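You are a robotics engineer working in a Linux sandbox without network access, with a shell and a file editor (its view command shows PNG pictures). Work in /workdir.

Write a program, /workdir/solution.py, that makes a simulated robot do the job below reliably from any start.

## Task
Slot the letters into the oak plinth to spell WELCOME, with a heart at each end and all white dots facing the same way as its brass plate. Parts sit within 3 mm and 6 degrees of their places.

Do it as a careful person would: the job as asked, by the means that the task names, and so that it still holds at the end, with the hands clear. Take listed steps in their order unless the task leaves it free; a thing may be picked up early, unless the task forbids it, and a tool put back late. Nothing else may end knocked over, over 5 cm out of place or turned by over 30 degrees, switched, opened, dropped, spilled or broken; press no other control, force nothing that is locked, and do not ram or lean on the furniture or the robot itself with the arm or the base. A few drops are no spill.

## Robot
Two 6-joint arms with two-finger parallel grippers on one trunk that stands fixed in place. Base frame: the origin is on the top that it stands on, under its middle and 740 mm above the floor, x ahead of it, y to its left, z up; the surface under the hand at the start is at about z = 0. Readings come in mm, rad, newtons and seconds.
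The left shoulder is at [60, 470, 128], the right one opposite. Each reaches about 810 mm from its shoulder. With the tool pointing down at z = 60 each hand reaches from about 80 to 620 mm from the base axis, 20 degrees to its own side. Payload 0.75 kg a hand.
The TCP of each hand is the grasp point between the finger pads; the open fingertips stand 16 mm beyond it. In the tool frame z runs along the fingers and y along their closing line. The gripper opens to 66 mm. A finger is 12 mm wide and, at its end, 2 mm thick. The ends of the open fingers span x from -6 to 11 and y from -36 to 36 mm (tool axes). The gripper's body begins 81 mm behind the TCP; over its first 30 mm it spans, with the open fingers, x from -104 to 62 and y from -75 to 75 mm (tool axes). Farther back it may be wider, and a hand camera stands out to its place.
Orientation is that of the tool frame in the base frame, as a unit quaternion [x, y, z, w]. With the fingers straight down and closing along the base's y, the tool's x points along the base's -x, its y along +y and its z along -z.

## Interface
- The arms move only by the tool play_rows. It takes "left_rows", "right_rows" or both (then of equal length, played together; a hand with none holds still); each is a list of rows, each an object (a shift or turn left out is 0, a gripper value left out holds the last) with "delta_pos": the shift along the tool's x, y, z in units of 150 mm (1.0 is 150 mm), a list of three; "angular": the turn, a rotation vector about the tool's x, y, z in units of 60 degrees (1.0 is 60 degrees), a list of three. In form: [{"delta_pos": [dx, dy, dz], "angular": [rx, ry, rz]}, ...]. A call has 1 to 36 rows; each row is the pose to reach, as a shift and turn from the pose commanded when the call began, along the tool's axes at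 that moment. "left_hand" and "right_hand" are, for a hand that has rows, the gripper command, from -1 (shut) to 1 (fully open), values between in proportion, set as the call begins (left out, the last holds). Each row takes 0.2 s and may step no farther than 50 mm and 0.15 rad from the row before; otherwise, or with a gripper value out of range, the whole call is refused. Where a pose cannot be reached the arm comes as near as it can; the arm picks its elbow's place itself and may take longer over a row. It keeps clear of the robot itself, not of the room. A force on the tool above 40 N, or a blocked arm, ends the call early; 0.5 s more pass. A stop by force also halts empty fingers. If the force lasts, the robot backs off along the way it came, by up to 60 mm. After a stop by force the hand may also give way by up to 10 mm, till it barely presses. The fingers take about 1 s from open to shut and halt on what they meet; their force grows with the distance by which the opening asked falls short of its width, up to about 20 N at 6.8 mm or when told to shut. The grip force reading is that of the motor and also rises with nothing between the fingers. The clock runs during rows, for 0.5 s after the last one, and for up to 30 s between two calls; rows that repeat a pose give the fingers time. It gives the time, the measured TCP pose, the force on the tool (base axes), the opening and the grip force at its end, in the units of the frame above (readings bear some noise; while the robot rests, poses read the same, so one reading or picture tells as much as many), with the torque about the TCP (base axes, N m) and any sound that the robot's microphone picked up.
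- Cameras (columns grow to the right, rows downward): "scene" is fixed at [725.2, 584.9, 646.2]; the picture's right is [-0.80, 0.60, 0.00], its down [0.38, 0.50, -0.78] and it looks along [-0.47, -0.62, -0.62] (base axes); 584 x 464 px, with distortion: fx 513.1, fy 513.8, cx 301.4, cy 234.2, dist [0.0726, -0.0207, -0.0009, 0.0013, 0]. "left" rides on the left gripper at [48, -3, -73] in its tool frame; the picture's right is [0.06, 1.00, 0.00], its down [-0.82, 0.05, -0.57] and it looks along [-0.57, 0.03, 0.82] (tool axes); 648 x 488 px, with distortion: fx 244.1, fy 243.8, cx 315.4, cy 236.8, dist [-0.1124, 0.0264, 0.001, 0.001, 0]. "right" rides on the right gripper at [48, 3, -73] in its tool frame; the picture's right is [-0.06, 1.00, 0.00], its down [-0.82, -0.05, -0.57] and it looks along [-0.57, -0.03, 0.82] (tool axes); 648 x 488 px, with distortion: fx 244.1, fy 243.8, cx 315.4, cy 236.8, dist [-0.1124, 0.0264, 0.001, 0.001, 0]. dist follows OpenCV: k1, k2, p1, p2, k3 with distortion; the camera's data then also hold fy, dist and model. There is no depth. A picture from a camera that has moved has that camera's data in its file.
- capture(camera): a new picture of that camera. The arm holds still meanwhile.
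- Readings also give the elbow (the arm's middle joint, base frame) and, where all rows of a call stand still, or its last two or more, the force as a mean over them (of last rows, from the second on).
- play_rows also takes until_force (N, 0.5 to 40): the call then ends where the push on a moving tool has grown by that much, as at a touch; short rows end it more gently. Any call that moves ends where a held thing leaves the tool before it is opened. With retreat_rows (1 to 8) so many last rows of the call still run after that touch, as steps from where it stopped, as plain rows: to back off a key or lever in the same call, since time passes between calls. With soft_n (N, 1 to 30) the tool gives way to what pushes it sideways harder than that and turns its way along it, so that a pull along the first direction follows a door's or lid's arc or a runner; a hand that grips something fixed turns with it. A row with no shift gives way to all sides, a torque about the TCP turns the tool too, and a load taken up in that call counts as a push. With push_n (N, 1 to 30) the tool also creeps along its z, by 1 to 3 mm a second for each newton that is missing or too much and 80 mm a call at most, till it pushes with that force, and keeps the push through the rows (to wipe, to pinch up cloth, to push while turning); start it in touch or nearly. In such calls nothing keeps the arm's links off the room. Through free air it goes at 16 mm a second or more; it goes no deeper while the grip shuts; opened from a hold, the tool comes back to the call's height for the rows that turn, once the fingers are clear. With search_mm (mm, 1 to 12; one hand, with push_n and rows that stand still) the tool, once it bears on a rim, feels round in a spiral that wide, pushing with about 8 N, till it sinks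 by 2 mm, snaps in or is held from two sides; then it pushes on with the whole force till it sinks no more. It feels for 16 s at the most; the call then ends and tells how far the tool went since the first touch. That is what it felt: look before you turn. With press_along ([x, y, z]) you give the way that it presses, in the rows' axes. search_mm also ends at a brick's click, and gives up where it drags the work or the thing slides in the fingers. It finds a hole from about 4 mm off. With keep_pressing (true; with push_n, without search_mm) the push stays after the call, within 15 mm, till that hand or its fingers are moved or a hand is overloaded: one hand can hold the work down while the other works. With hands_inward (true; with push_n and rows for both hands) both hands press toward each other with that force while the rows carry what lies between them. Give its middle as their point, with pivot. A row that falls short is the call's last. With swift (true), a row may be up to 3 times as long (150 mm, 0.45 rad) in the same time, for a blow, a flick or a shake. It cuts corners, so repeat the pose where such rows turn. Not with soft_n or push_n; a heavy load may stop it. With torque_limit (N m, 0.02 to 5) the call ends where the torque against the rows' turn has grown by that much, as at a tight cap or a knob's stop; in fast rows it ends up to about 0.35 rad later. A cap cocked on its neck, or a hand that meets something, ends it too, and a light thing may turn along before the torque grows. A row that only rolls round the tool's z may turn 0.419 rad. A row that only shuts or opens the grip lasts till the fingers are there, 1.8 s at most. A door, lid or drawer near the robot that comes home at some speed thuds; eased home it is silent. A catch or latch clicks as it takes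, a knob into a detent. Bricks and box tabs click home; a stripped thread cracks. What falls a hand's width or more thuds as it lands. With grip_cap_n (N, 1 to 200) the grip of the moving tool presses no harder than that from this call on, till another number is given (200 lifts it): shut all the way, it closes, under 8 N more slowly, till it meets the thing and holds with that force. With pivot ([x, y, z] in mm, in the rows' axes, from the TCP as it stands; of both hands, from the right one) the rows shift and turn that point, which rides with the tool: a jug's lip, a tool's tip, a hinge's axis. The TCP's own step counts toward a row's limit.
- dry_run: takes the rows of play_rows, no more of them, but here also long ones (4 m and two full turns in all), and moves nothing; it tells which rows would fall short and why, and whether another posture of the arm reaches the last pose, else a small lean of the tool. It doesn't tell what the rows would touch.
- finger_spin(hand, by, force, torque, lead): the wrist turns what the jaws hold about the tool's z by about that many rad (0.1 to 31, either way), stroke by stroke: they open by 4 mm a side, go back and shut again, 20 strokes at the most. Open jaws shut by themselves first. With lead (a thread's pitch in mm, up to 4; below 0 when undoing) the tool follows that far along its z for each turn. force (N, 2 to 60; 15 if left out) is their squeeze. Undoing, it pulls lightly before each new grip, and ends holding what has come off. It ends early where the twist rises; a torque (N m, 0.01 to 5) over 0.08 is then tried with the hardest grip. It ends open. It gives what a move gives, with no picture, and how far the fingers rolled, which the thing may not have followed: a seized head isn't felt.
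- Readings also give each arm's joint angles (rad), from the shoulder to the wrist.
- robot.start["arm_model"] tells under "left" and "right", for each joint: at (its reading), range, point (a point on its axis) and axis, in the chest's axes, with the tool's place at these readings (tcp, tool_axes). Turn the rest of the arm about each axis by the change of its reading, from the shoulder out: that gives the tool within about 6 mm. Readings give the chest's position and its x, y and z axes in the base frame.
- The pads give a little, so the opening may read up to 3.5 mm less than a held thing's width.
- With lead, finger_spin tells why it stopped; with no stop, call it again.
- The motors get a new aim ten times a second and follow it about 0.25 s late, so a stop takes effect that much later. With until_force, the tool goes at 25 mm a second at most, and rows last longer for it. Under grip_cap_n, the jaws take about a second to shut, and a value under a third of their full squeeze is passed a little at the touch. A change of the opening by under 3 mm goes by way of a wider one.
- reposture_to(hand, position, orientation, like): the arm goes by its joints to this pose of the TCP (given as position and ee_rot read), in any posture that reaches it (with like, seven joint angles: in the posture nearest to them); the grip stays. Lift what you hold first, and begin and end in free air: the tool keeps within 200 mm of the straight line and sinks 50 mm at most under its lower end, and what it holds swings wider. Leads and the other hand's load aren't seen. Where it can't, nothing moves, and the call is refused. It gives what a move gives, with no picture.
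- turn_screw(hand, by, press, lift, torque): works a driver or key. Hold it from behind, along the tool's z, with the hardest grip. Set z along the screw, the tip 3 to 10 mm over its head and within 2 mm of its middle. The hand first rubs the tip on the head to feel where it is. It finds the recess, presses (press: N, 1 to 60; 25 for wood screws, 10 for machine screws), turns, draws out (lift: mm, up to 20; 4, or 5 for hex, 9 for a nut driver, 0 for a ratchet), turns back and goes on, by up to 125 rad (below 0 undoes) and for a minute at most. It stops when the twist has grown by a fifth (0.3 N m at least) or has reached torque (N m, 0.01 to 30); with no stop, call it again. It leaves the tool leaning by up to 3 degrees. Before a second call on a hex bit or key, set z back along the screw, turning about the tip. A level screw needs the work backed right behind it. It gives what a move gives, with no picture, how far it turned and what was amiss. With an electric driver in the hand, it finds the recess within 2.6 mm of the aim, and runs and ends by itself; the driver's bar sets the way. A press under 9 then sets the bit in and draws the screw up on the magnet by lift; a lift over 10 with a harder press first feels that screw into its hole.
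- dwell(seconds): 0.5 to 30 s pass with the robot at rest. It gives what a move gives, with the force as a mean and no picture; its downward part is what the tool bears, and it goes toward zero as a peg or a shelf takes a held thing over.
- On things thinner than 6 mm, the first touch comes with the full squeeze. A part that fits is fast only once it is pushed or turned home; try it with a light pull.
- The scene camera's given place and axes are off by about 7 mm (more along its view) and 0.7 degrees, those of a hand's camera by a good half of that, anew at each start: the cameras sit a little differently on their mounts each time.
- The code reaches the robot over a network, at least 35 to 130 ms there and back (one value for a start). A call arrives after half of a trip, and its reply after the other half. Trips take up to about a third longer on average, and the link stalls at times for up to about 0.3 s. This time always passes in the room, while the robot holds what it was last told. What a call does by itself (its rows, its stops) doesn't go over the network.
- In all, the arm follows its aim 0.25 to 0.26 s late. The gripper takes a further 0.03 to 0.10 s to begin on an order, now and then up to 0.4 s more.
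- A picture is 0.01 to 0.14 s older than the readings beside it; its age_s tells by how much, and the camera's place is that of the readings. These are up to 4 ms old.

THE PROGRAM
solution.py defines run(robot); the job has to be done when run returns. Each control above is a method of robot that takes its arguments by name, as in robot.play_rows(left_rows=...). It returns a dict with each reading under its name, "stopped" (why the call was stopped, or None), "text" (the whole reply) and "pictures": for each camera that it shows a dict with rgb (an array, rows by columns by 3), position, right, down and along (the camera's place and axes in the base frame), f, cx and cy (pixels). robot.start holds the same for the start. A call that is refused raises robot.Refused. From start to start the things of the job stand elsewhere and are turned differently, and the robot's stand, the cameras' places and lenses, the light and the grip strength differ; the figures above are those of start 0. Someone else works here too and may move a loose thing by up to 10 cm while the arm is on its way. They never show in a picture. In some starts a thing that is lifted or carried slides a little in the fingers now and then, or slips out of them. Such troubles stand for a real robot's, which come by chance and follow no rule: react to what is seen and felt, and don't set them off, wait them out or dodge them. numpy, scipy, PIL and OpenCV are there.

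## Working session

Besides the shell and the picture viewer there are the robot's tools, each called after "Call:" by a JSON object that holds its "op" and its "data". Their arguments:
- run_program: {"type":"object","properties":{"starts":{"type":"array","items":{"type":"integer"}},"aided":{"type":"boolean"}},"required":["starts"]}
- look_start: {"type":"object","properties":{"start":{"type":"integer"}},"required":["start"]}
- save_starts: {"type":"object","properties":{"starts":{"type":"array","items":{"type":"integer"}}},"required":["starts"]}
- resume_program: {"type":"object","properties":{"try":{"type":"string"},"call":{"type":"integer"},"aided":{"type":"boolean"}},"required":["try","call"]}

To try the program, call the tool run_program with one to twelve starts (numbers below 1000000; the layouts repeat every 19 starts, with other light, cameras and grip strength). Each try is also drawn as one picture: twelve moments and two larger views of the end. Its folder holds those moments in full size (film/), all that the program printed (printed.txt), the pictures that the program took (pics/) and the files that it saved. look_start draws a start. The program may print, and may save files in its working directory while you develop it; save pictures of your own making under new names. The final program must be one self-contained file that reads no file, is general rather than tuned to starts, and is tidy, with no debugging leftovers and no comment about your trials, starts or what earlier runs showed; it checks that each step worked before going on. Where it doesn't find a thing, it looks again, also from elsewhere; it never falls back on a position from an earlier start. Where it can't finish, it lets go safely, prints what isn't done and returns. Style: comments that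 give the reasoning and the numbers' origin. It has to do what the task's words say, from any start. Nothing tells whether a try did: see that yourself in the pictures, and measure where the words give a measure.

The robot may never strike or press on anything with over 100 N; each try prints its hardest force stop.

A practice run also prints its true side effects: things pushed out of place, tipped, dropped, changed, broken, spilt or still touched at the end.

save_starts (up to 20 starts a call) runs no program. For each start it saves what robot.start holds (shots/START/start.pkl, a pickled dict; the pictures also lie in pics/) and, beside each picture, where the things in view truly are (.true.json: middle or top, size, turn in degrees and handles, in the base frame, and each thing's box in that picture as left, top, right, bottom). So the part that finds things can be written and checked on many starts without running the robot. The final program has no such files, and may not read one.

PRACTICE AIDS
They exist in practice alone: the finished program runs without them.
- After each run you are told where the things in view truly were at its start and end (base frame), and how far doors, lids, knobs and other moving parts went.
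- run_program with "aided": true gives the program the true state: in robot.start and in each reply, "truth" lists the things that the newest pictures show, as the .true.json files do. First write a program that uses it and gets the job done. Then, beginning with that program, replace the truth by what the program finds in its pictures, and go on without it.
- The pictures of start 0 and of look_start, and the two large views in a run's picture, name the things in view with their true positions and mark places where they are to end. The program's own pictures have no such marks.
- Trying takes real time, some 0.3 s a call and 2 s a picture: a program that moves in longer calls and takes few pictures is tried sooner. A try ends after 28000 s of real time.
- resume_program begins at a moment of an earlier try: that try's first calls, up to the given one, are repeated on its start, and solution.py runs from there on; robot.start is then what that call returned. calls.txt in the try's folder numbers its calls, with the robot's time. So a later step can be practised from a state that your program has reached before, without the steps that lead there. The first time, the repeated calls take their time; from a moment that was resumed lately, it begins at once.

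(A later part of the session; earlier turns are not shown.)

View /workdir/v/scenes0.png

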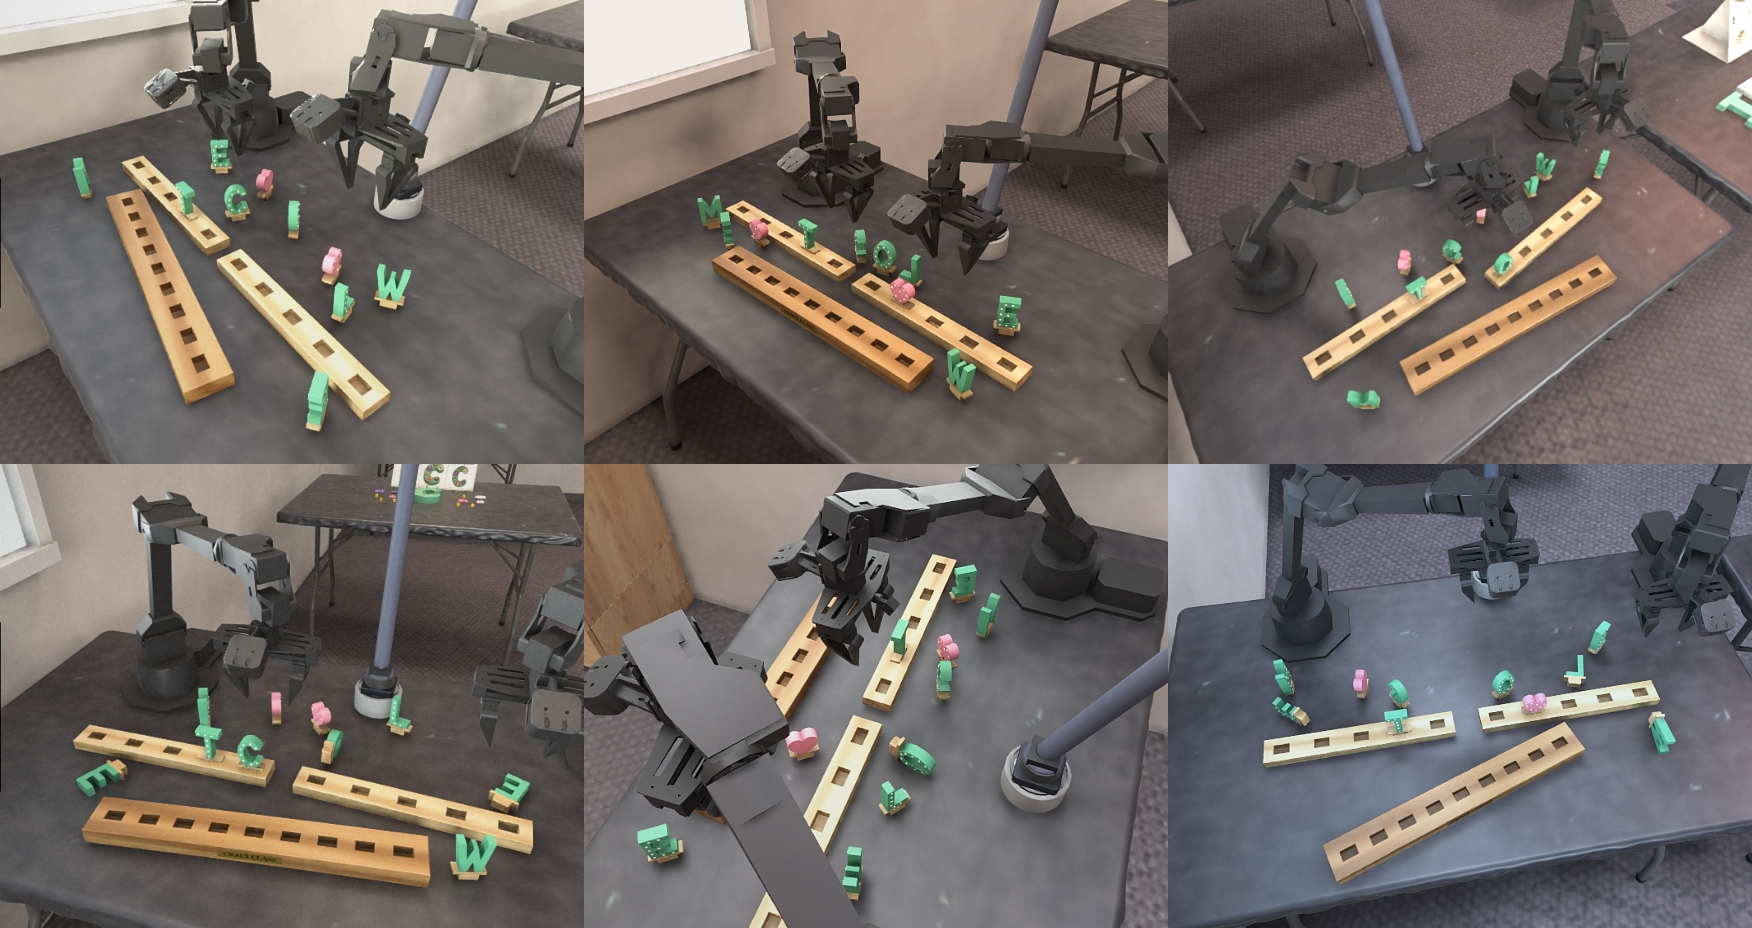

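View /workdir/v/scenes6.png

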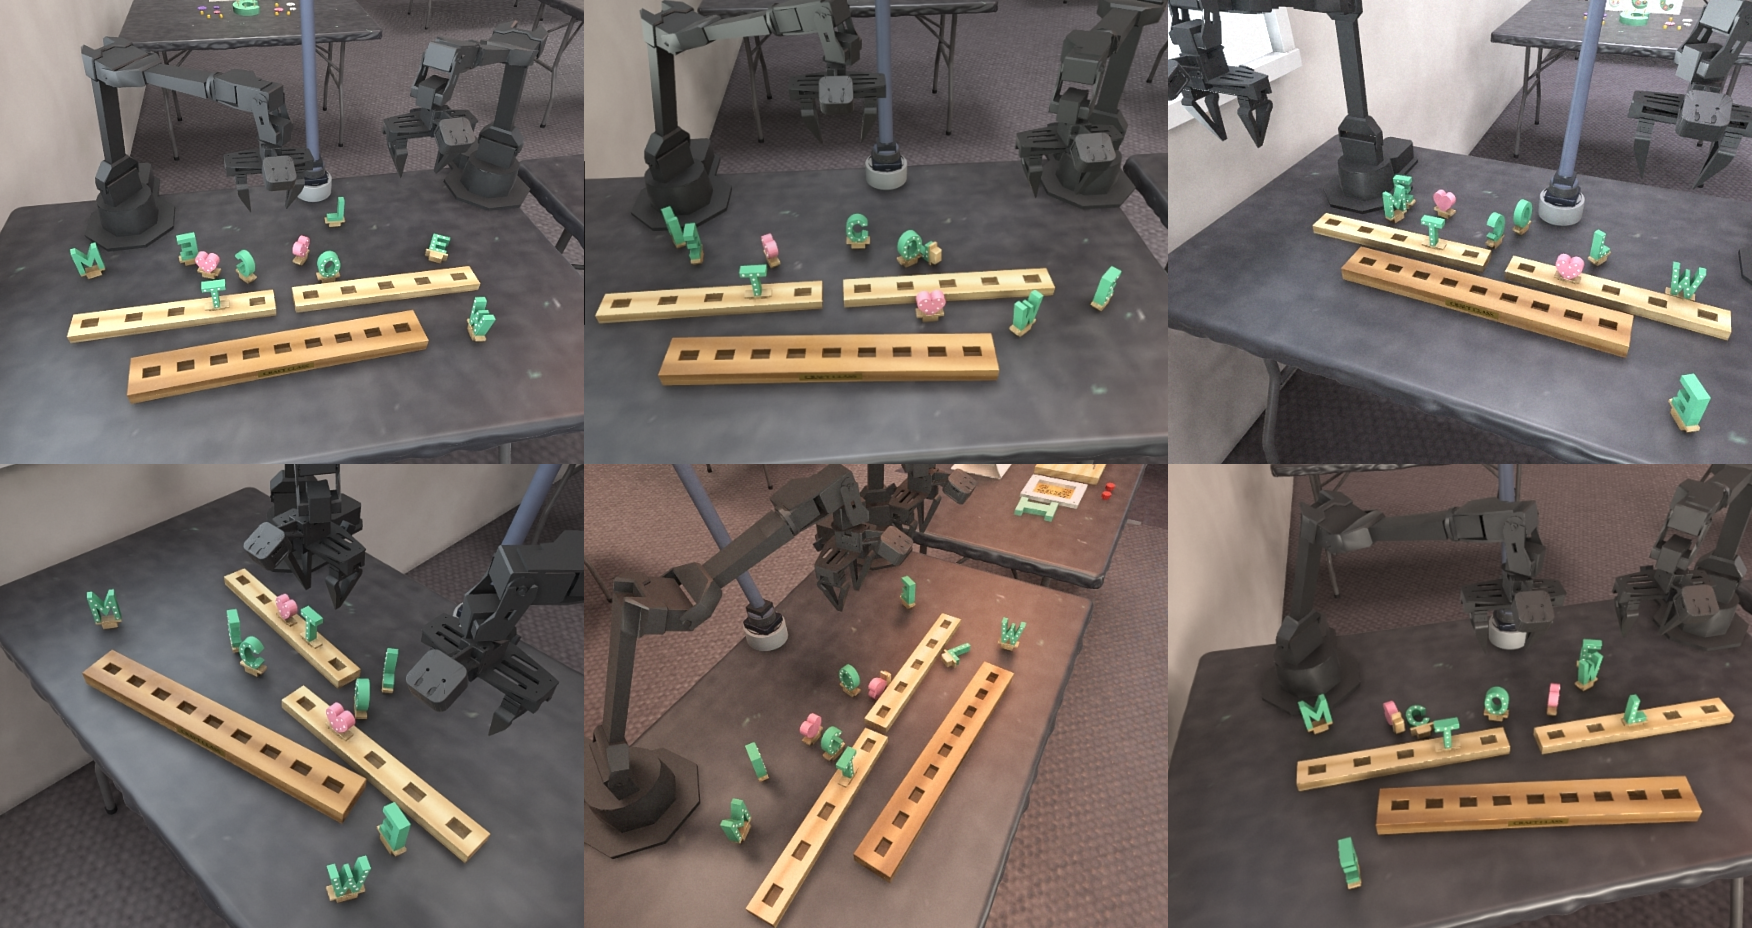

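View /workdir/v/scenes12.png

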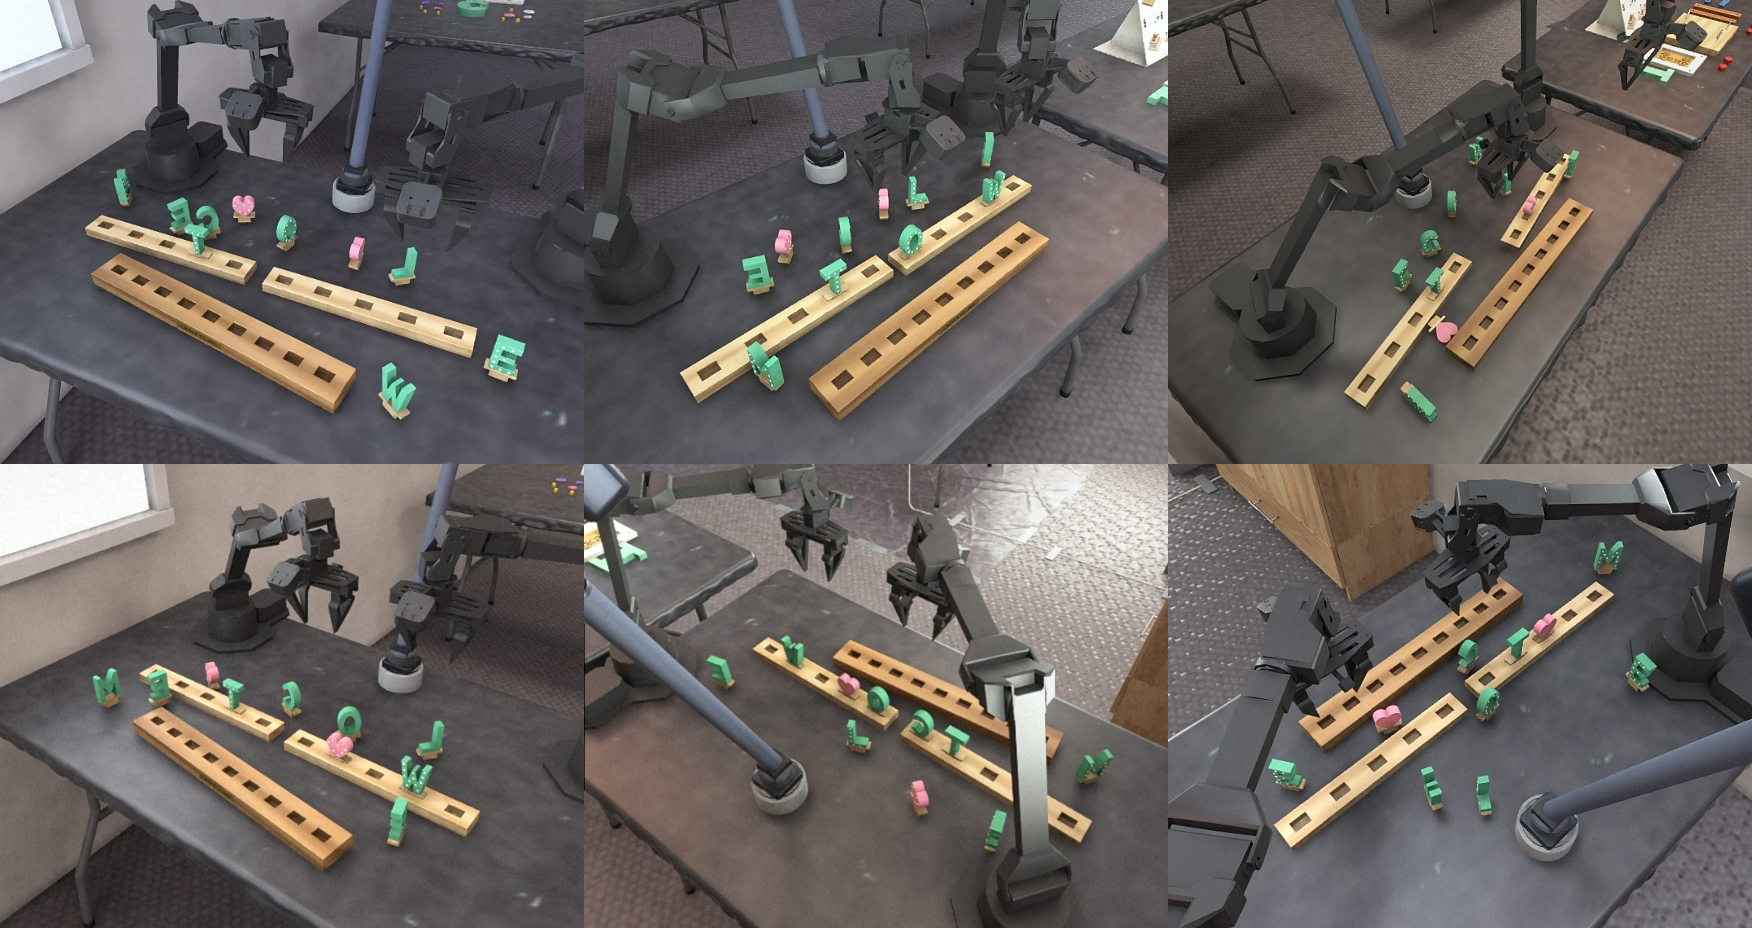

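Call:
{"op": "look_start", "data": {"start": 3}}

```text
clock: 0.0
left_position: [354.3, 222.3, 220.6]
left_ee_rot: [0.0, 1.0, 0.003, -0.005]
left_wrist_force: [0.4, -0.9, 1.1]
left_moment: [0.04, -0.01, -0.01]
left_opening: 66.0
left_finger_force: 0.1
left_joint angles: [0.7, 0.094, 0.0, 1.48, 0.002, 1.581, 0.698]
left_elbow: [126.9, 414.0, 420.9]
right_position: [330.6, -127.5, 220.0]
right_ee_rot: [-0.001, 1.0, -0.004, -0.004]
right_wrist_force: [0.3, 0.1, 0.5]
right_moment: [-0.02, -0.03, 0.01]
right_opening: 66.0
right_finger_force: 0.1
right_joint angles: [0.901, 0.278, 0.0, 1.229, 0.002, 1.648, 0.899]
right_elbow: [147.1, -361.1, 400.1]
chest position: [0.3, -0.1, 128.0]
chest axes: [[1.0, 0.0004, 0.0], [-0.0004, 1.0, 0.0], [0.0, 0.0, 1.0]]
pictures: runs/002_start3/pics/000_scene.png, runs/002_start3/pics/000_right.png, runs/002_start3/pics/000_left.png
```

```bash
cd /workdir; cat > solution.py <<'EOF'
import numpy as np, pickle, time, os, sys
from scipy.spatial.transform import Rotation as Rot

def down(yaw, pitch=0):
    return (Rot.from_euler('z', yaw, degrees=True) * Rot.from_euler('y', 180 + pitch, degrees=True)).as_matrix()

def run(robot):
    print(os.getcwd(), os.cpu_count(), sys.version, [m for m in dir(robot) if not m.startswith('_')])
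    st = {'r': robot.start}
    log = []
    cmd = {h: (np.array(robot.start[h + '_position']), Rot.from_quat(robot.start[h + '_ee_rot']).as_matrix()) for h in ('left', 'right')}
    def move(h, p, R, grip=None):
        p0, R0 = cmd[h]
        d = R0.T @ (np.array(p) - p0); w = Rot.from_matrix(R0.T @ R).as_rotvec()
        n = int(max(2, np.ceil(np.linalg.norm(d) / 30), np.ceil(np.linalg.norm(w) / 0.14)))
        rows = [{'delta_pos': list(d * (i + 1) / n / 150), 'angular': list(w * (i + 1) / n / (np.pi / 3))} for i in range(n)]
        kw = {h + '_rows': rows}
        if grip is not None: kw[h + '_hand'] = grip
        t = time.time()
        r = robot.play_rows(**kw)
        cmd[h] = (np.array(p, float), R)
        Rm = Rot.from_quat(r[h + '_ee_rot']).as_matrix()
        print('move', h, np.round(p), 'err', np.round(np.array(r[h + '_position']) - p, 1), np.round(np.degrees(Rot.from_matrix(Rm @ R.T).as_rotvec()), 1), r['stopped'], r[h+'_wrist_force'], list(r['pictures']), round(time.time() - t, 2))
        st['r'] = r
        return r
    def cap(c):
        t = time.time()
        r = robot.capture(camera=c)
        print('cap', round(time.time() - t, 2), list(r.keys()))
        log.append(r)
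        return r
    r = move('right', [330, -120, 200], down(0))
    print(r['text']); print(r.keys())
    r = cap('right'); print(r['text']); print(r.get('truth'))
    for p, y, pi in [([330,-120,150],0,0), ([420,-100,130],0,0), ([480,-100,100],0,0), ([480,-100,60],-10,0), ([480,-100,150],-10,-30), ([350,-215,150],0,0), ([330,-215,120],0,-20), ([300,-300,200],0,30),([300,-300,200],90,0),([300,-300,200],179,0)]:
        move('right', p, down(y, pi)); cap('right')
    move('right', [300,-300,200], down(179), -1); robot.dwell(seconds=1); cap('right'); cap('scene')
    pickle.dump(log, open('log.pkl', 'wb'))
EOF
```

```text
(no output)
```

View /workdir/runs/002_start3/pics/000_scene.png

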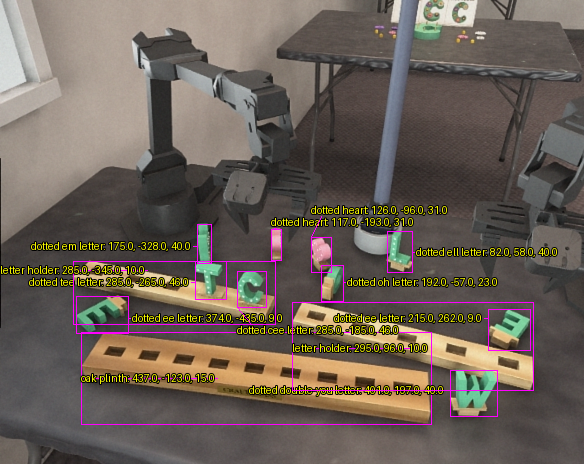

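Call:
{"op": "run_program", "data": {"starts": [0], "aided": true}}

```text
start 0: the program ran to its end; ended at 23 s after 26 calls; force stops 0; side effects: none; picture: runs/003_start0/film.png
truly, at the start (base frame, mm): oak plinth middle [509.0, -91.0, 15.0], turned 80.0 degrees; dotted heart middle [209.0, -197.0, 31.0], turned 31.0 degrees; dotted double-you letter middle [225.0, 197.0, 40.0], turned -56.0 degrees; dotted ee letter middle [231.0, -345.0, 40.0], turned 146.0 degrees; dotted ell letter middle [306.0, 171.0, 40.0], turned -160.0 degrees; dotted cee letter middle [299.0, -166.0, 40.0], turned 160.0 degrees; dotted oh letter middle [239.0, -53.0, 40.0], turned -132.0 degrees; dotted em letter middle [516.0, -433.0, 40.0], turned 71.0 degrees; dotted ee letter middle [460.0, 292.0, 40.0], turned 36.0 degrees; dotted heart middle [264.0, 91.0, 31.0], turned -152.0 degrees; dotted tee letter middle [385.0, -215.0, 46.0], turned 90.0 degrees; letter holder middle [385.0, 135.0, 10.0], turned 90.0 degrees; letter holder middle [385.0, -295.0, 10.0], turned 90.0 degrees
truly, at the end (base frame, mm): oak plinth middle [509.0, -91.0, 15.0], turned 80.0 degrees; dotted heart middle [209.0, -197.0, 31.0], turned 31.0 degrees; dotted double-you letter middle [225.0, 197.0, 40.0], turned -56.0 degrees; dotted ee letter middle [231.0, -345.0, 40.0], turned 146.0 degrees; dotted ell letter middle [306.0, 171.0, 40.0], turned -160.0 degrees; dotted cee letter middle [299.0, -166.0, 40.0], turned 160.0 degrees; dotted oh letter middle [239.0, -53.0, 40.0], turned -132.0 degrees; dotted em letter middle [516.0, -433.0, 40.0], turned 71.0 degrees; dotted ee letter middle [460.0, 292.0, 40.0], turned 36.0 degrees; dotted heart middle [264.0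, 91.0, 31.0], turned -152.0 degrees; dotted tee letter middle [385.0, -215.0, 46.0], turned 90.0 degrees; letter holder middle [385.0, -295.0, 10.0], turned 90.0 degrees; letter holder middle [385.0, 135.0, 10.0], turned 90.0 degrees
 'tilt': 0, 'foot_top_z': [0.0, 79.0]}, {'name': 'dotted ee letter', 'centre': [460.0, 292.0, 40.0], 'size': [48.0, 18.0, 79.0], 'yaw': 36.0, 'tilt': 0, 'foot_top_z': [0.0, 79.0]}, {'name': 'dotted heart', 'centre': [264.0, 91.0, 31.0], 'size': [49.0, 18.0, 63.0], 'yaw': -152.0, 'tilt': 0, 'foot_top_z': [0.0, 63.0]}, {'name': 'dotted tee letter', 'centre': [385.0, -215.0, 46.0], 'size': [48.0, 18.0, 79.0], 'yaw': 90.0, 'tilt': 0, 'foot_top_z': [6.0, 85.0]}, {'name': 'letter holder', 'centre': [385.0, -295.0, 10.0], 'size': [390.0, 52.0, 20.0], 'yaw': 90.0, 'tilt': 0, 'foot_top_z': [0.0, 20.0]}, {'name': 'letter holder', 'centre': [385.0, 135.0, 10.0], 'size': [390.0, 52.0, 20.0], 'yaw': 90.0, 'tilt': 0, 'foot_top_z': [0.0, 20.0]}]
move right [ 330 -120  150] err [ 0.3  1.1 -0.6] [-0.3  0.1  0.1] None [3.0, 3.5, 1.8] [] 0.41
cap 0.7 ['stopped', 'text', 'taken', 'truth', 'pictures']
move right [ 420 -100  130] err [-2.6 -1.4  3.6] [ 0.3 -0.3  0.1] None [-5.3, -5.9, -1.6] [] 0.61
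cap 0.66 ['stopped', 'text', 'taken', 'truth', 'pictures']
move right [ 480 -100  100] err [-2.2  0.4  2.9] [ 0.2 -0.2  0. ] None [-8.0, -8.3, -2.2] [] 0.52
cap 0.72 ['stopped', 'text', 'taken', 'truth', 'pictures']
move right [ 480 -100   60] err [0.3 2.1 8.5] [ 0.4 -0.4  0.4] None [1.2, 0.9, 1.8] [] 0.55
cap 0.77 ['stopped', 'text', 'taken', 'truth', 'pictures']
move right [ 480 -100  150] err [ -0.2  -0.7 -15.2] [-0.8  1.4 -0.2] None [5.9, 6.8, 1.0] [] 0.61
cap 0.92 ['stopped', 'text', 'taken', 'truth', 'pictures']
move right [ 350 -215  150] err [ 3.   3.  -4.6] [-0.3 -0.1 -0.1] None [5.3, 4.8, 0.3] [] 0.8
cap 0.71 ['stopped', 'text', 'taken', 'truth', 'pictures']
move right [ 330 -215  120] err [ 0.3  0.2 -3.2] [-0.5  1.  -0.3] None [3.8, 3.7, 0.6] [] 0.51
cap 0.93 ['stopped', 'text', 'taken', 'truth', 'pictures']
move right [ 300 -300  200] err [-0.7 -0.4  1.7] [ 0.5 -1.   0.2] None [-5.1, -2.7, -3.2] [] 0.79
cap 0.74 ['stopped', 'text', 'taken', 'truth', 'pictures']
move right [ 300 -300  200] err [ 0.9 -0.4 -1. ] [-0.2  0.6 -0.5] None [5.1, 3.4, 2.3] [] 1.22
cap 1.16 ['stopped', 'text', 'taken', 'truth', 'pictures']
move right [ 300 -300  200] err [ 1.2 -0.1 -2.4] [-0.1  0.3 -0.4] None [3.2, 3.1, 0.0] [] 1.06
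cap 0.93 ['stopped', 'text', 'taken', 'truth', 'pictures']
move right [ 300 -300  200] err [ 1.  -0.3 -2.4] [-0.1  0.3 -0. ] None [2.7, 3.6, 0.6] [] 0.6
cap 0.88 ['stopped', 'text', 'taken', 'truth', 'pictures']
cap 0.56 ['stopped', 'text', 'taken', 'truth', 'pictures']
```

```bash
cd /workdir; ls runs/003_start0 runs/003_start0/*/; head -c 3500 runs/003_start0/printed.txt; cat runs/003_start0/calls.txt | head -8 | cut -c1-300
```

```text
runs/003_start0:
calls.txt
film
film.png
log.pkl
pics
printed.txt
solution.py

runs/003_start0/film/:
00_0s.png
01_5s.png
02_5s.png
03_11s.png
04_11s.png
05_16s.png
06_16s.png
07_21s.png
08_21s.png
09_23s.png
10_23s.png
11_23s.png

runs/003_start0/pics/:
000_left.json
000_left.png
000_right.json
000_right.png
000_scene.json
000_scene.png
002_right.json
002_right.png
004_right.json
004_right.png
006_right.json
006_right.png
008_right.json
008_right.png
011_right.json
011_right.png
013_right.json
013_right.png
015_right.json
015_right.png
018_right.json
018_right.png
020_right.json
020_right.png
023_right.json
023_right.png
025_right.json
025_right.png
029_right.json
029_right.png
030_scene.json
030_scene.png
/workdir/runs/003_start0 2 3.13.15 (main, Aug  5 2026, 12:25:43) [GCC 15.3.0] ['Refused', 'start']
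move right [ 330 -120  200] err [ 0.4  2.  -8.5] [-1.   0.7  0.1] None [4.8, 6.5, 2.2] [] 0.46
clock: 1.0
left_position: [298.6, 191.6, 262.6]
left_ee_rot: [0.0, 1.0, 0.004, -0.004]
left_wrist_force: [0.9, -0.1, 1.0]
left_moment: [-0.02, 0.02, -0.04]
left_opening: 66.0
left_finger_force: 0.0
left_joint angles: [0.862, 0.04, 0.0, 1.408, 0.0, 1.707, 0.862]
left_elbow: [106.3, 415.9, 425.1]
right_position: [330.4, -118.0, 191.5]
right_ee_rot: [-0.001, 1.0, -0.009, -0.006]
right_wrist_force: [4.8, 6.5, 2.2]
right_moment: [-0.11, 0.07, -0.01]
right_opening: 66.0
right_finger_force: 0.1
right_joint angles: [0.916, 0.311, 0.0, 1.274, -0.002, 1.578, 0.915]
right_elbow: [150.0, -352.0, 396.0]
right joints allow a turn about the tool's z of: [2.094, -3.84]
chest position: [0.2, 0.1, 128.0]
chest axes: [[1.0, 0.0, 0.0], [0.0, 1.0, 0.0], [0.0, 0.0, 1.0]]
dict_keys(['stopped', 'text', 'clock', 'left_position', 'left_ee_rot', 'left_wrist_force', 'left_moment', 'left_opening', 'left_finger_force', 'left_joint angles', 'left_elbow', 'right_position', 'right_ee_rot', 'right_wrist_force', 'right_moment', 'right_opening', 'right_finger_force', 'right_joint angles', 'right_elbow', "right joints allow a turn about the tool's z of", 'chest position', 'chest axes', 'truth', 'pictures'])
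cap 0.84 ['stopped', 'text', 'taken', 'truth', 'pictures']
taken
[{'name': 'oak plinth', 'centre': [509.0, -91.0, 15.0], 'size': [530.0, 72.0, 30.0], 'yaw': 80.0, 'tilt': 0, 'foot_top_z': [0.0, 30.0]}, {'name': 'dotted heart', 'centre': [209.0, -197.0, 31.0], 'size': [49.0, 18.0, 63.0], 'yaw': 31.0, 'tilt': 0, 'foot_top_z': [0.0, 63.0]}, {'name': 'dotted double-you letter', 'centre': [225.0, 197.0, 40.0], 'size': [52.0, 18.0, 79.0], 'yaw': -56.0, 'tilt': 0, 'foot_top_z': [0.0, 79.0]}, {'name': 'dotted ee letter', 'centre': [231.0, -345.0, 40.0], 'size': [48.0, 18.0, 79.0], 'yaw': 146.0, 'tilt': 0, 'foot_top_z': [0.0, 79.0]}, {'name': 'dotted ell letter', 'centre': [306.0, 171.0, 40.0], 'size': [48.0, 18.0, 79.0], 'yaw': -160.0, 'tilt': 0, 'foot_top_z': [0.0, 79.0]}, {'name': 'dotted cee letter', 'centre': [299.0, -166.0, 40.0], 'size': [48.0, 18.0, 79.0], 'yaw': 160.0, 'tilt': 0, 'foot_top_z': [0.0, 79.0]}, {'name': 'dotted oh letter', 'centre': [239.0, -53.0, 40.0], 'size': [48.0, 18.0, 79.0], 'yaw': -132.0, 'tilt': 0, 'foot_top_z': [0.0, 79.0]}, {'name': 'dotted em letter', 'centre': [516.0, -433.0, 40.0], 'size': [48.0, 18.0, 79.0], 'yaw': 71.0, 'tilt': 0, 'foot_top_z': [0.0, 79.0]}, {'name': 'dotted ee letter', 'centre': [460.0, 292.0, 40.0], 'size': [48.0, 18.0, 79.0], 'yaw': 36.0, 'tilt': 0, 'foot_top_z': [0.0, 79.0]}, {'name': 'dotted heart', 'centre': [264.0, 91.0, 31.0], 'size': [49.0, 18.0, 63.0], 'yaw': -152.0, 'tilt': 0, 'foot_top_z': [0.0, 63.0]}, {'name': 'dotted tee letter', 'centre': [385.0, -215.0, 46.0], 'size': [48.0, 18.0, 79.0], 'yaw': 90.0, 'tilt': 0, 'foot_top_z': [6.0, 85.0]}, {'name': 'letter holder', 'centre': [385.0, -295.0, 10.0], 'size': [390.0, 52.0, 20.0], 'yaw': 90.0, 'tilt': 0, 'foot_top_z': [0.0, 20.0]}, {'name': 'letter holder', 'centre':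 [385.0, 135.0, 10.0], 'size': [390.0, 52.0, 20.0], 'yaw': 90.0, 'tilt': 0, 'foot_top_z': [0.0, 20.0]}]
move right [ 330 -120  150] err [ 0.3  1.1 -0.6] [-0.3  0.1  0.1] None [3.0, 3.5, 1.8] [] 0.41
cap 0.7 ['stopped', 'text', 'taken', 'truth', 'pictures']
move right [ 420 -100  130] err [-2.6 -1.4  3.6] [ 0.3 -1 1.0 s play_rows
2 1.1 s capture
3 2.1 s play_rows
4 2.2 s capture
5 3.7 s play_rows
6 3.8 s capture
7 5.0 s play_rows
8 5.1 s capture
```

View /workdir/runs/003_start0/film.png

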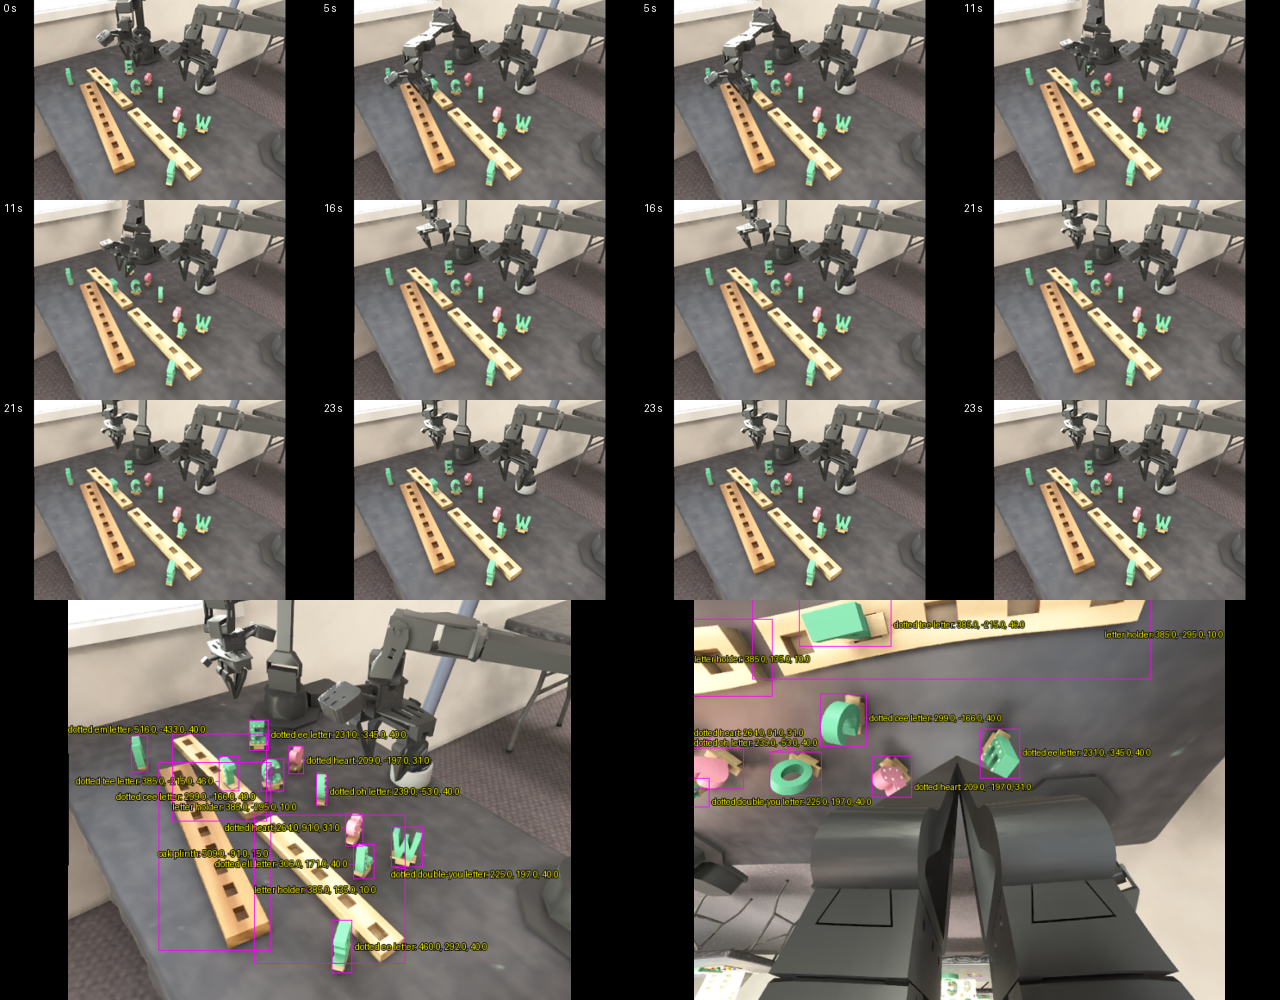

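```bash
cd /workdir; cat > mont.py <<'EOF'
import sys, cv2, numpy as np
out, cols = sys.argv[1], int(sys.argv[2])
ims=[]
for f in sys.argv[3:]:
    im=cv2.imread(f); im=cv2.resize(im,(648,488)) if im.shape[:2]!=(488,648) else im
    cv2.putText(im,f.split('/')[-1],(4,480),0,0.55,(0,255,255),1); ims.append(im)
while len(ims)%cols: ims.append(ims[0]*0)
cv2.imwrite(out,np.vstack([np.hstack(ims[i:i+cols]) for i in range(0,len(ims),cols)]))
EOF
P=runs/003_start0/pics; python3 mont.py v/a.png 3 $P/004_right.png $P/008_right.png $P/011_right.png $P/013_right.png $P/015_right.png $P/018_right.png $P/020_right.png $P/023_right.png $P/025_right.png
```

```text
(no output)
```

View /workdir/v/a.png

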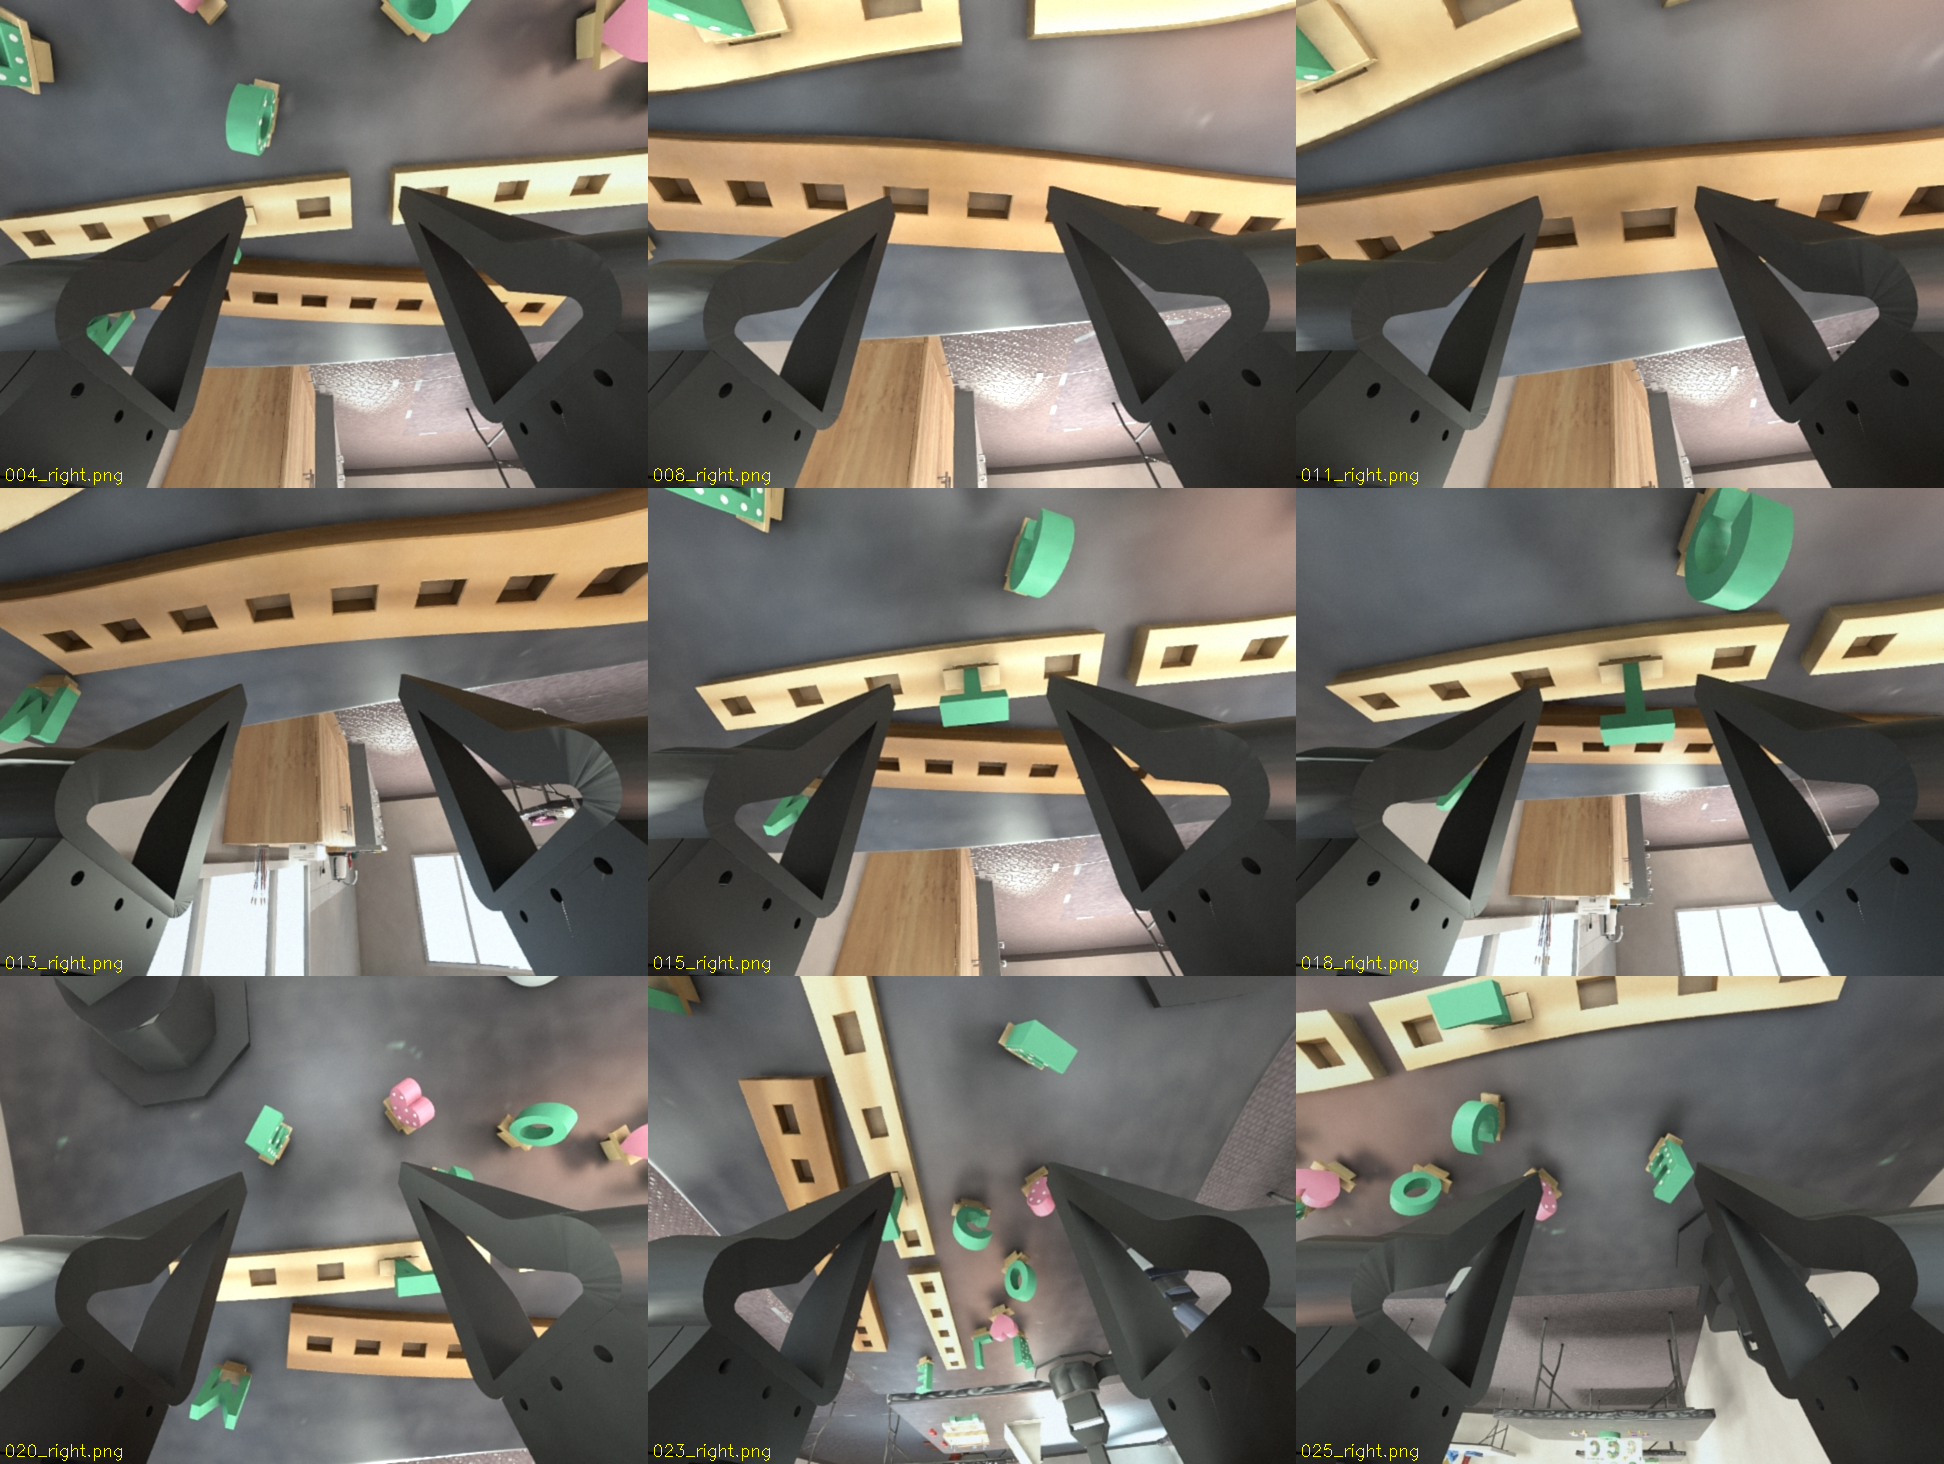

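```bash
cd /workdir; mkdir -p dev; cat > dev/kin.py <<'EOF'
import numpy as np
from scipy.spatial.transform import Rotation as Rot
SIDE={'right':1.0,'left':-1.0}
def rz(a):
    c,s=np.cos(a),np.sin(a); return np.array([[c,-s,0],[s,c,0],[0,0,1.]])
def ry(a):
    c,s=np.cos(a),np.sin(a); return np.array([[c,0,s],[0,1.,0],[-s,0,c]])
def rx(a):
    c,s=np.cos(a),np.sin(a); return np.array([[1.,0,0],[0,c,-s],[0,s,c]])
def pose(R,p):
    T=np.eye(4);T[:3,:3]=R;T[:3,3]=p;return T
L3=199.8
def fk(h,q,frames=False):
    s=SIDE[h]; p0=np.array([60,-470*s,128.])
    R0=rz(s*q[0]); R1=R0@ry(q[1]); p1=p0+R1@[59.55,0,300]
    R2=R1@ry(q[2]); p2=p1+R2@[0,0,300]
    R3=R2@rz(s*q[3]); R4=R3@ry(q[4]); R5=R4@rz(s*q[5]); p=p2+R5@[0,0,L3]
    if frames:
        ax=np.array([s*R0[:,2],R0[:,1],R0[:,1],s*R2[:,2],R3[:,1],s*R4[:,2]])
        return pose(R5,p),np.array([p0,p0,p1,p2,p2,p2]),ax
    return pose(R5,p)
LO=np.array([-3.054,-1.815,0.035,-3.054,-1.8326,-3.054]);HI=np.array([3.054,1.2217,3.107,3.054,2.199,3.054])
def ik(h,T):
    s=SIDE[h]; w=T[:3,3]-L3*T[:3,2]-[60,-470*s,128.]
    a=np.arctan2(w[1],w[0]); r=np.hypot(w[0],w[1]); d=np.hypot(r,w[2]); U=np.hypot(59.55,300); b=np.arctan2(59.55,300)
    c=(d*d-U*U-9e4)/(2*U*300)
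    if abs(c)>1: return None
    e=np.arccos(c); q1=np.arctan2(r,w[2])-np.arctan2(300*np.sin(e),U+300*c)-b; q2=e+b
    M=(rz(a)@ry(q1+q2)).T@T[:3,:3]
    q4=np.arccos(np.clip(M[2,2],-1,1)); q3=np.arctan2(M[1,2],M[0,2]); q5=np.arctan2(M[2,1],-M[2,0])
    q=np.array([s*a,q1,q2,s*q3,q4,s*q5])
    return q if np.all(q>LO) and np.all(q<HI) else None
def joints(r,h): return np.array(r[h+'_joint angles'])[[0,1,3,4,5,6]]
def tool(r,h): return pose(Rot.from_quat(r[h+'_ee_rot']).as_matrix(),r[h+'_position'])
class Mover:
    def __init__(s,robot):
        s.robot=robot; s.log=[]; s.r=robot.start
        s.cmd={h:pose(ry(np.pi),robot.start[h+'_position']) for h in SIDE}
        s.start=robot.start
    def rows(s,h,Ts):
        I=np.linalg.inv(s.cmd[h]); out=[]
        for T in Ts:
            D=I@T; out.append({'delta_pos':[float(x) for x in D[:3,3]/150],'angular':[float(x) for x in Rot.from_matrix(D[:3,:3]).as_rotvec()/(np.pi/3)]})
        return out
    def play(s,h,Ts,tag='',**kw):
        for i in range(0,len(Ts),18):
            r=s.robot.play_rows(**{h+'_rows':s.rows(h,Ts[i:i+18])},**kw); s.cmd[h]=Ts[i:i+18][-1]; s.r=r
            if r['stopped']: print('STOP',r['stopped'])
        s.log.append(dict(kind='move',h=h,cmd=s.cmd[h].copy(),r={k:v for k,v in r.items() if k!='truth'},tag=tag)); return r
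    def joint_move(s,h,q,step=35,**kw):
        q0=ik(h,s.cmd[h]); n=2
        while True:
            Ts=[fk(h,q0+(q-q0)*i/n) for i in range(n+1)]
            if all(np.linalg.norm(a[:3,3]-b[:3,3])<step and Rot.from_matrix(a[:3,:3].T@b[:3,:3]).magnitude()<0.14 for a,b in zip(Ts,Ts[1:])): break
            n+=1
        return s.play(h,Ts[1:],**kw)
    def line(s,h,T,step=30,**kw):
        T0=s.cmd[h]; w=Rot.from_matrix(T0[:3,:3].T@T[:3,:3]).as_rotvec(); d=T[:3,3]-T0[:3,3]
        n=int(max(1,np.ceil(np.linalg.norm(d)/step),np.ceil(np.linalg.norm(w)/.14)))
        return s.play(h,[pose(T0[:3,:3]@Rot.from_rotvec(w*(i+1)/n).as_matrix(),T0[:3,3]+d*(i+1)/n) for i in range(n)],**kw)
    def cap(s,c,tag=''):
        r=s.robot.capture(camera=c); s.log.append(dict(kind='pic',c=c,pic=r['pictures'][c],r={k:v for k,v in s.r.items() if k not in('truth','pictures')},tag=tag,truth=r.get('truth'))); return r
    def save(s):
        import pickle; pickle.dump(dict(start=s.start,log=s.log),open('log.pkl','wb'))
EOF
python3 - <<'EOF'
import sys; sys.path.insert(0,'/workdir/dev')
from kin import *
import pickle
for i in range(6):
    s=pickle.load(open(f'/workdir/shots/{i}/start.pkl','rb'))
    for h in SIDE:
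        m=s['arm_model'][h]; q=np.array(m['at'])[[0,1,3,4,5,6]]
        print(h,np.round(fk(h,q)[:3,3]-[0,0,128]-m['tcp'],2),np.round(fk(h,joints(s,h))[:3,3]-s[h+'_position'],2),np.round(ik(h,tool(s,h))-joints(s,h),4), m['point'][0], np.round(ik(h,pose(ry(np.pi),s[h+'_position']))-q,4))
EOF
cat > solution.py <<'EOF'
import sys; sys.path.insert(0,'/workdir/dev')
from kin import *
def run(robot):
    m=Mover(robot); rng=np.random.default_rng(int(robot.start['left_position'][0]))
    park=np.array([0.0,-0.3,1.5,0,1.8,0])
    for h in ('right','left'):
        o='left' if h=='right' else 'right'
        m.joint_move(o,park); m.cap('scene')
        s=SIDE[h]; n=0
        while n<30:
            p=np.array([rng.uniform(220,540),-s*rng.uniform(-80,400),rng.uniform(150,230)])
            head=np.arctan2(p[1]+470*s,p[0]-60)
            T=pose(rz(head+rng.uniform(-1.7,1.7))@ry(np.pi-rng.uniform(-0.4,0.6)),p)
            q=ik(h,T)
            if q is None or q[2]<0.45 or q[4]<0.3 or q[4]>2.1: continue
            m.joint_move(h,q); m.cap(h); n+=1
        # small steps at a far pose
        T=pose(rz(s*1.57)@ry(np.pi-0.3),[480,-s*120,160]); q=ik(h,T); m.joint_move(h,q); m.cap(h)
        for j in range(6):
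            for d in (1,2,3,4,5,4,3,2,1,0,-1,-2,-3,-4,-5,0):
                qq=q.copy(); qq[j]+=d*0.008; m.joint_move(h,qq,tag=f'step{j}')
                if d in (5,-5): m.cap(h,tag=f'step{j}')
    m.save()
EOF
```

```text
right [-0.1   0.02 -0.05] [-0.31 -0.46 -0.02] [ 0.0001  0.0003 -0.0005 -0.0001 -0.0022  0.0001] [60.0, -470.0, -48.0] [-0.0001 -0.0088  0.0133  0.0007 -0.0159  0.0024]
left [-0.09  0.01 -0.15] [ 0.1   0.13 -0.36] [-0.     -0.0012  0.0003  0.0009 -0.0012  0.0021] [60.0, 470.0, -48.0] [ 0.0002 -0.0086  0.0101 -0.0007 -0.0137  0.0004]
right [-0.09 -0.05 -0.15] [ 0.25 -0.11 -0.74] [ 0.0006 -0.0019  0.0004 -0.0001 -0.0009  0.0008] [60.0, -470.0, -48.0] [ 0.0007 -0.0122  0.0179 -0.0014 -0.0209  0.0017]
left [-0.09 -0.05 -0.09] [-0.27  0.16 -0.28] [-0.0008  0.0003 -0.0013  0.0012 -0.0001  0.0012] [60.0, 470.0, -48.0] [ 0.0003 -0.0084  0.0113 -0.0009 -0.0149  0.0015]
right [-0.06 -0.03 -0.04] [-0.05  0.06 -0.48] [-0.0001 -0.0005 -0.0008 -0.0002  0.0003  0.0009] [60.0, -470.0, -48.0] [ 0.0001 -0.0241  0.043  -0.     -0.0344  0.0028]
left [-0.08  0.03 -0.09] [-0.31 -0.12  0.06] [-0.0003 -0.0008  0.0011 -0.001  -0.0023  0.0016] [60.0, 470.0, -48.0] [-0.0003 -0.007   0.0083  0.0003 -0.0113  0.0011]
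right [-0.05 -0.01 -0.08] [-0.04 -0.21 -0.52] [ 0.0005 -0.0008 -0.0006 -0.0007 -0.0008  0.0006] [60.0, -470.0, -48.0] [ 0.0008 -0.009   0.0128 -0.0024 -0.0162  0.0036]
left [-0.12 -0.01 -0.11] [-0.27 -0.48 -0.26] [-0.0013 -0.0016  0.0012 -0.0002 -0.0015  0.0007] [60.0, 470.0, -48.0] [ 0.0001 -0.0092  0.0114 -0.0011 -0.0151  0.0015]
right [-0.05 -0.   -0.1 ] [-0.38  0.31  0.14] [-0.0006 -0.      0.0006 -0.0009  0.0003  0.0011] [60.0, -470.0, -48.0] [-0.0004 -0.0288  0.0527  0.0005 -0.0398  0.0022]
left [-0.06  0.03 -0.11] [0.11 0.02 0.12] [ 0.0011 -0.0004  0.0008 -0.0013 -0.0004  0.0006] [60.0, 470.0, -48.0] [ 0.0004 -0.0064  0.0061 -0.0004 -0.0095  0.0016]
right [-0.06  0.06 -0.08] [-0.08 -0.03 -0.09] [ 0.0002  0.0004 -0.0009 -0.0008  0.0005  0.0005] [60.0, -470.0, -48.0] [ 0.0002 -0.013   0.02   -0.0009 -0.022   0.0021]
left [-0.05  0.04 -0.11] [-0.27 -0.77  0.16] [-0.001  -0.0017  0.0027 -0.002  -0.0023  0.001 ] [60.0, 470.0, -48.0] [-0.0009 -0.0092  0.0116  0.0009 -0.0148  0.002 ]
```

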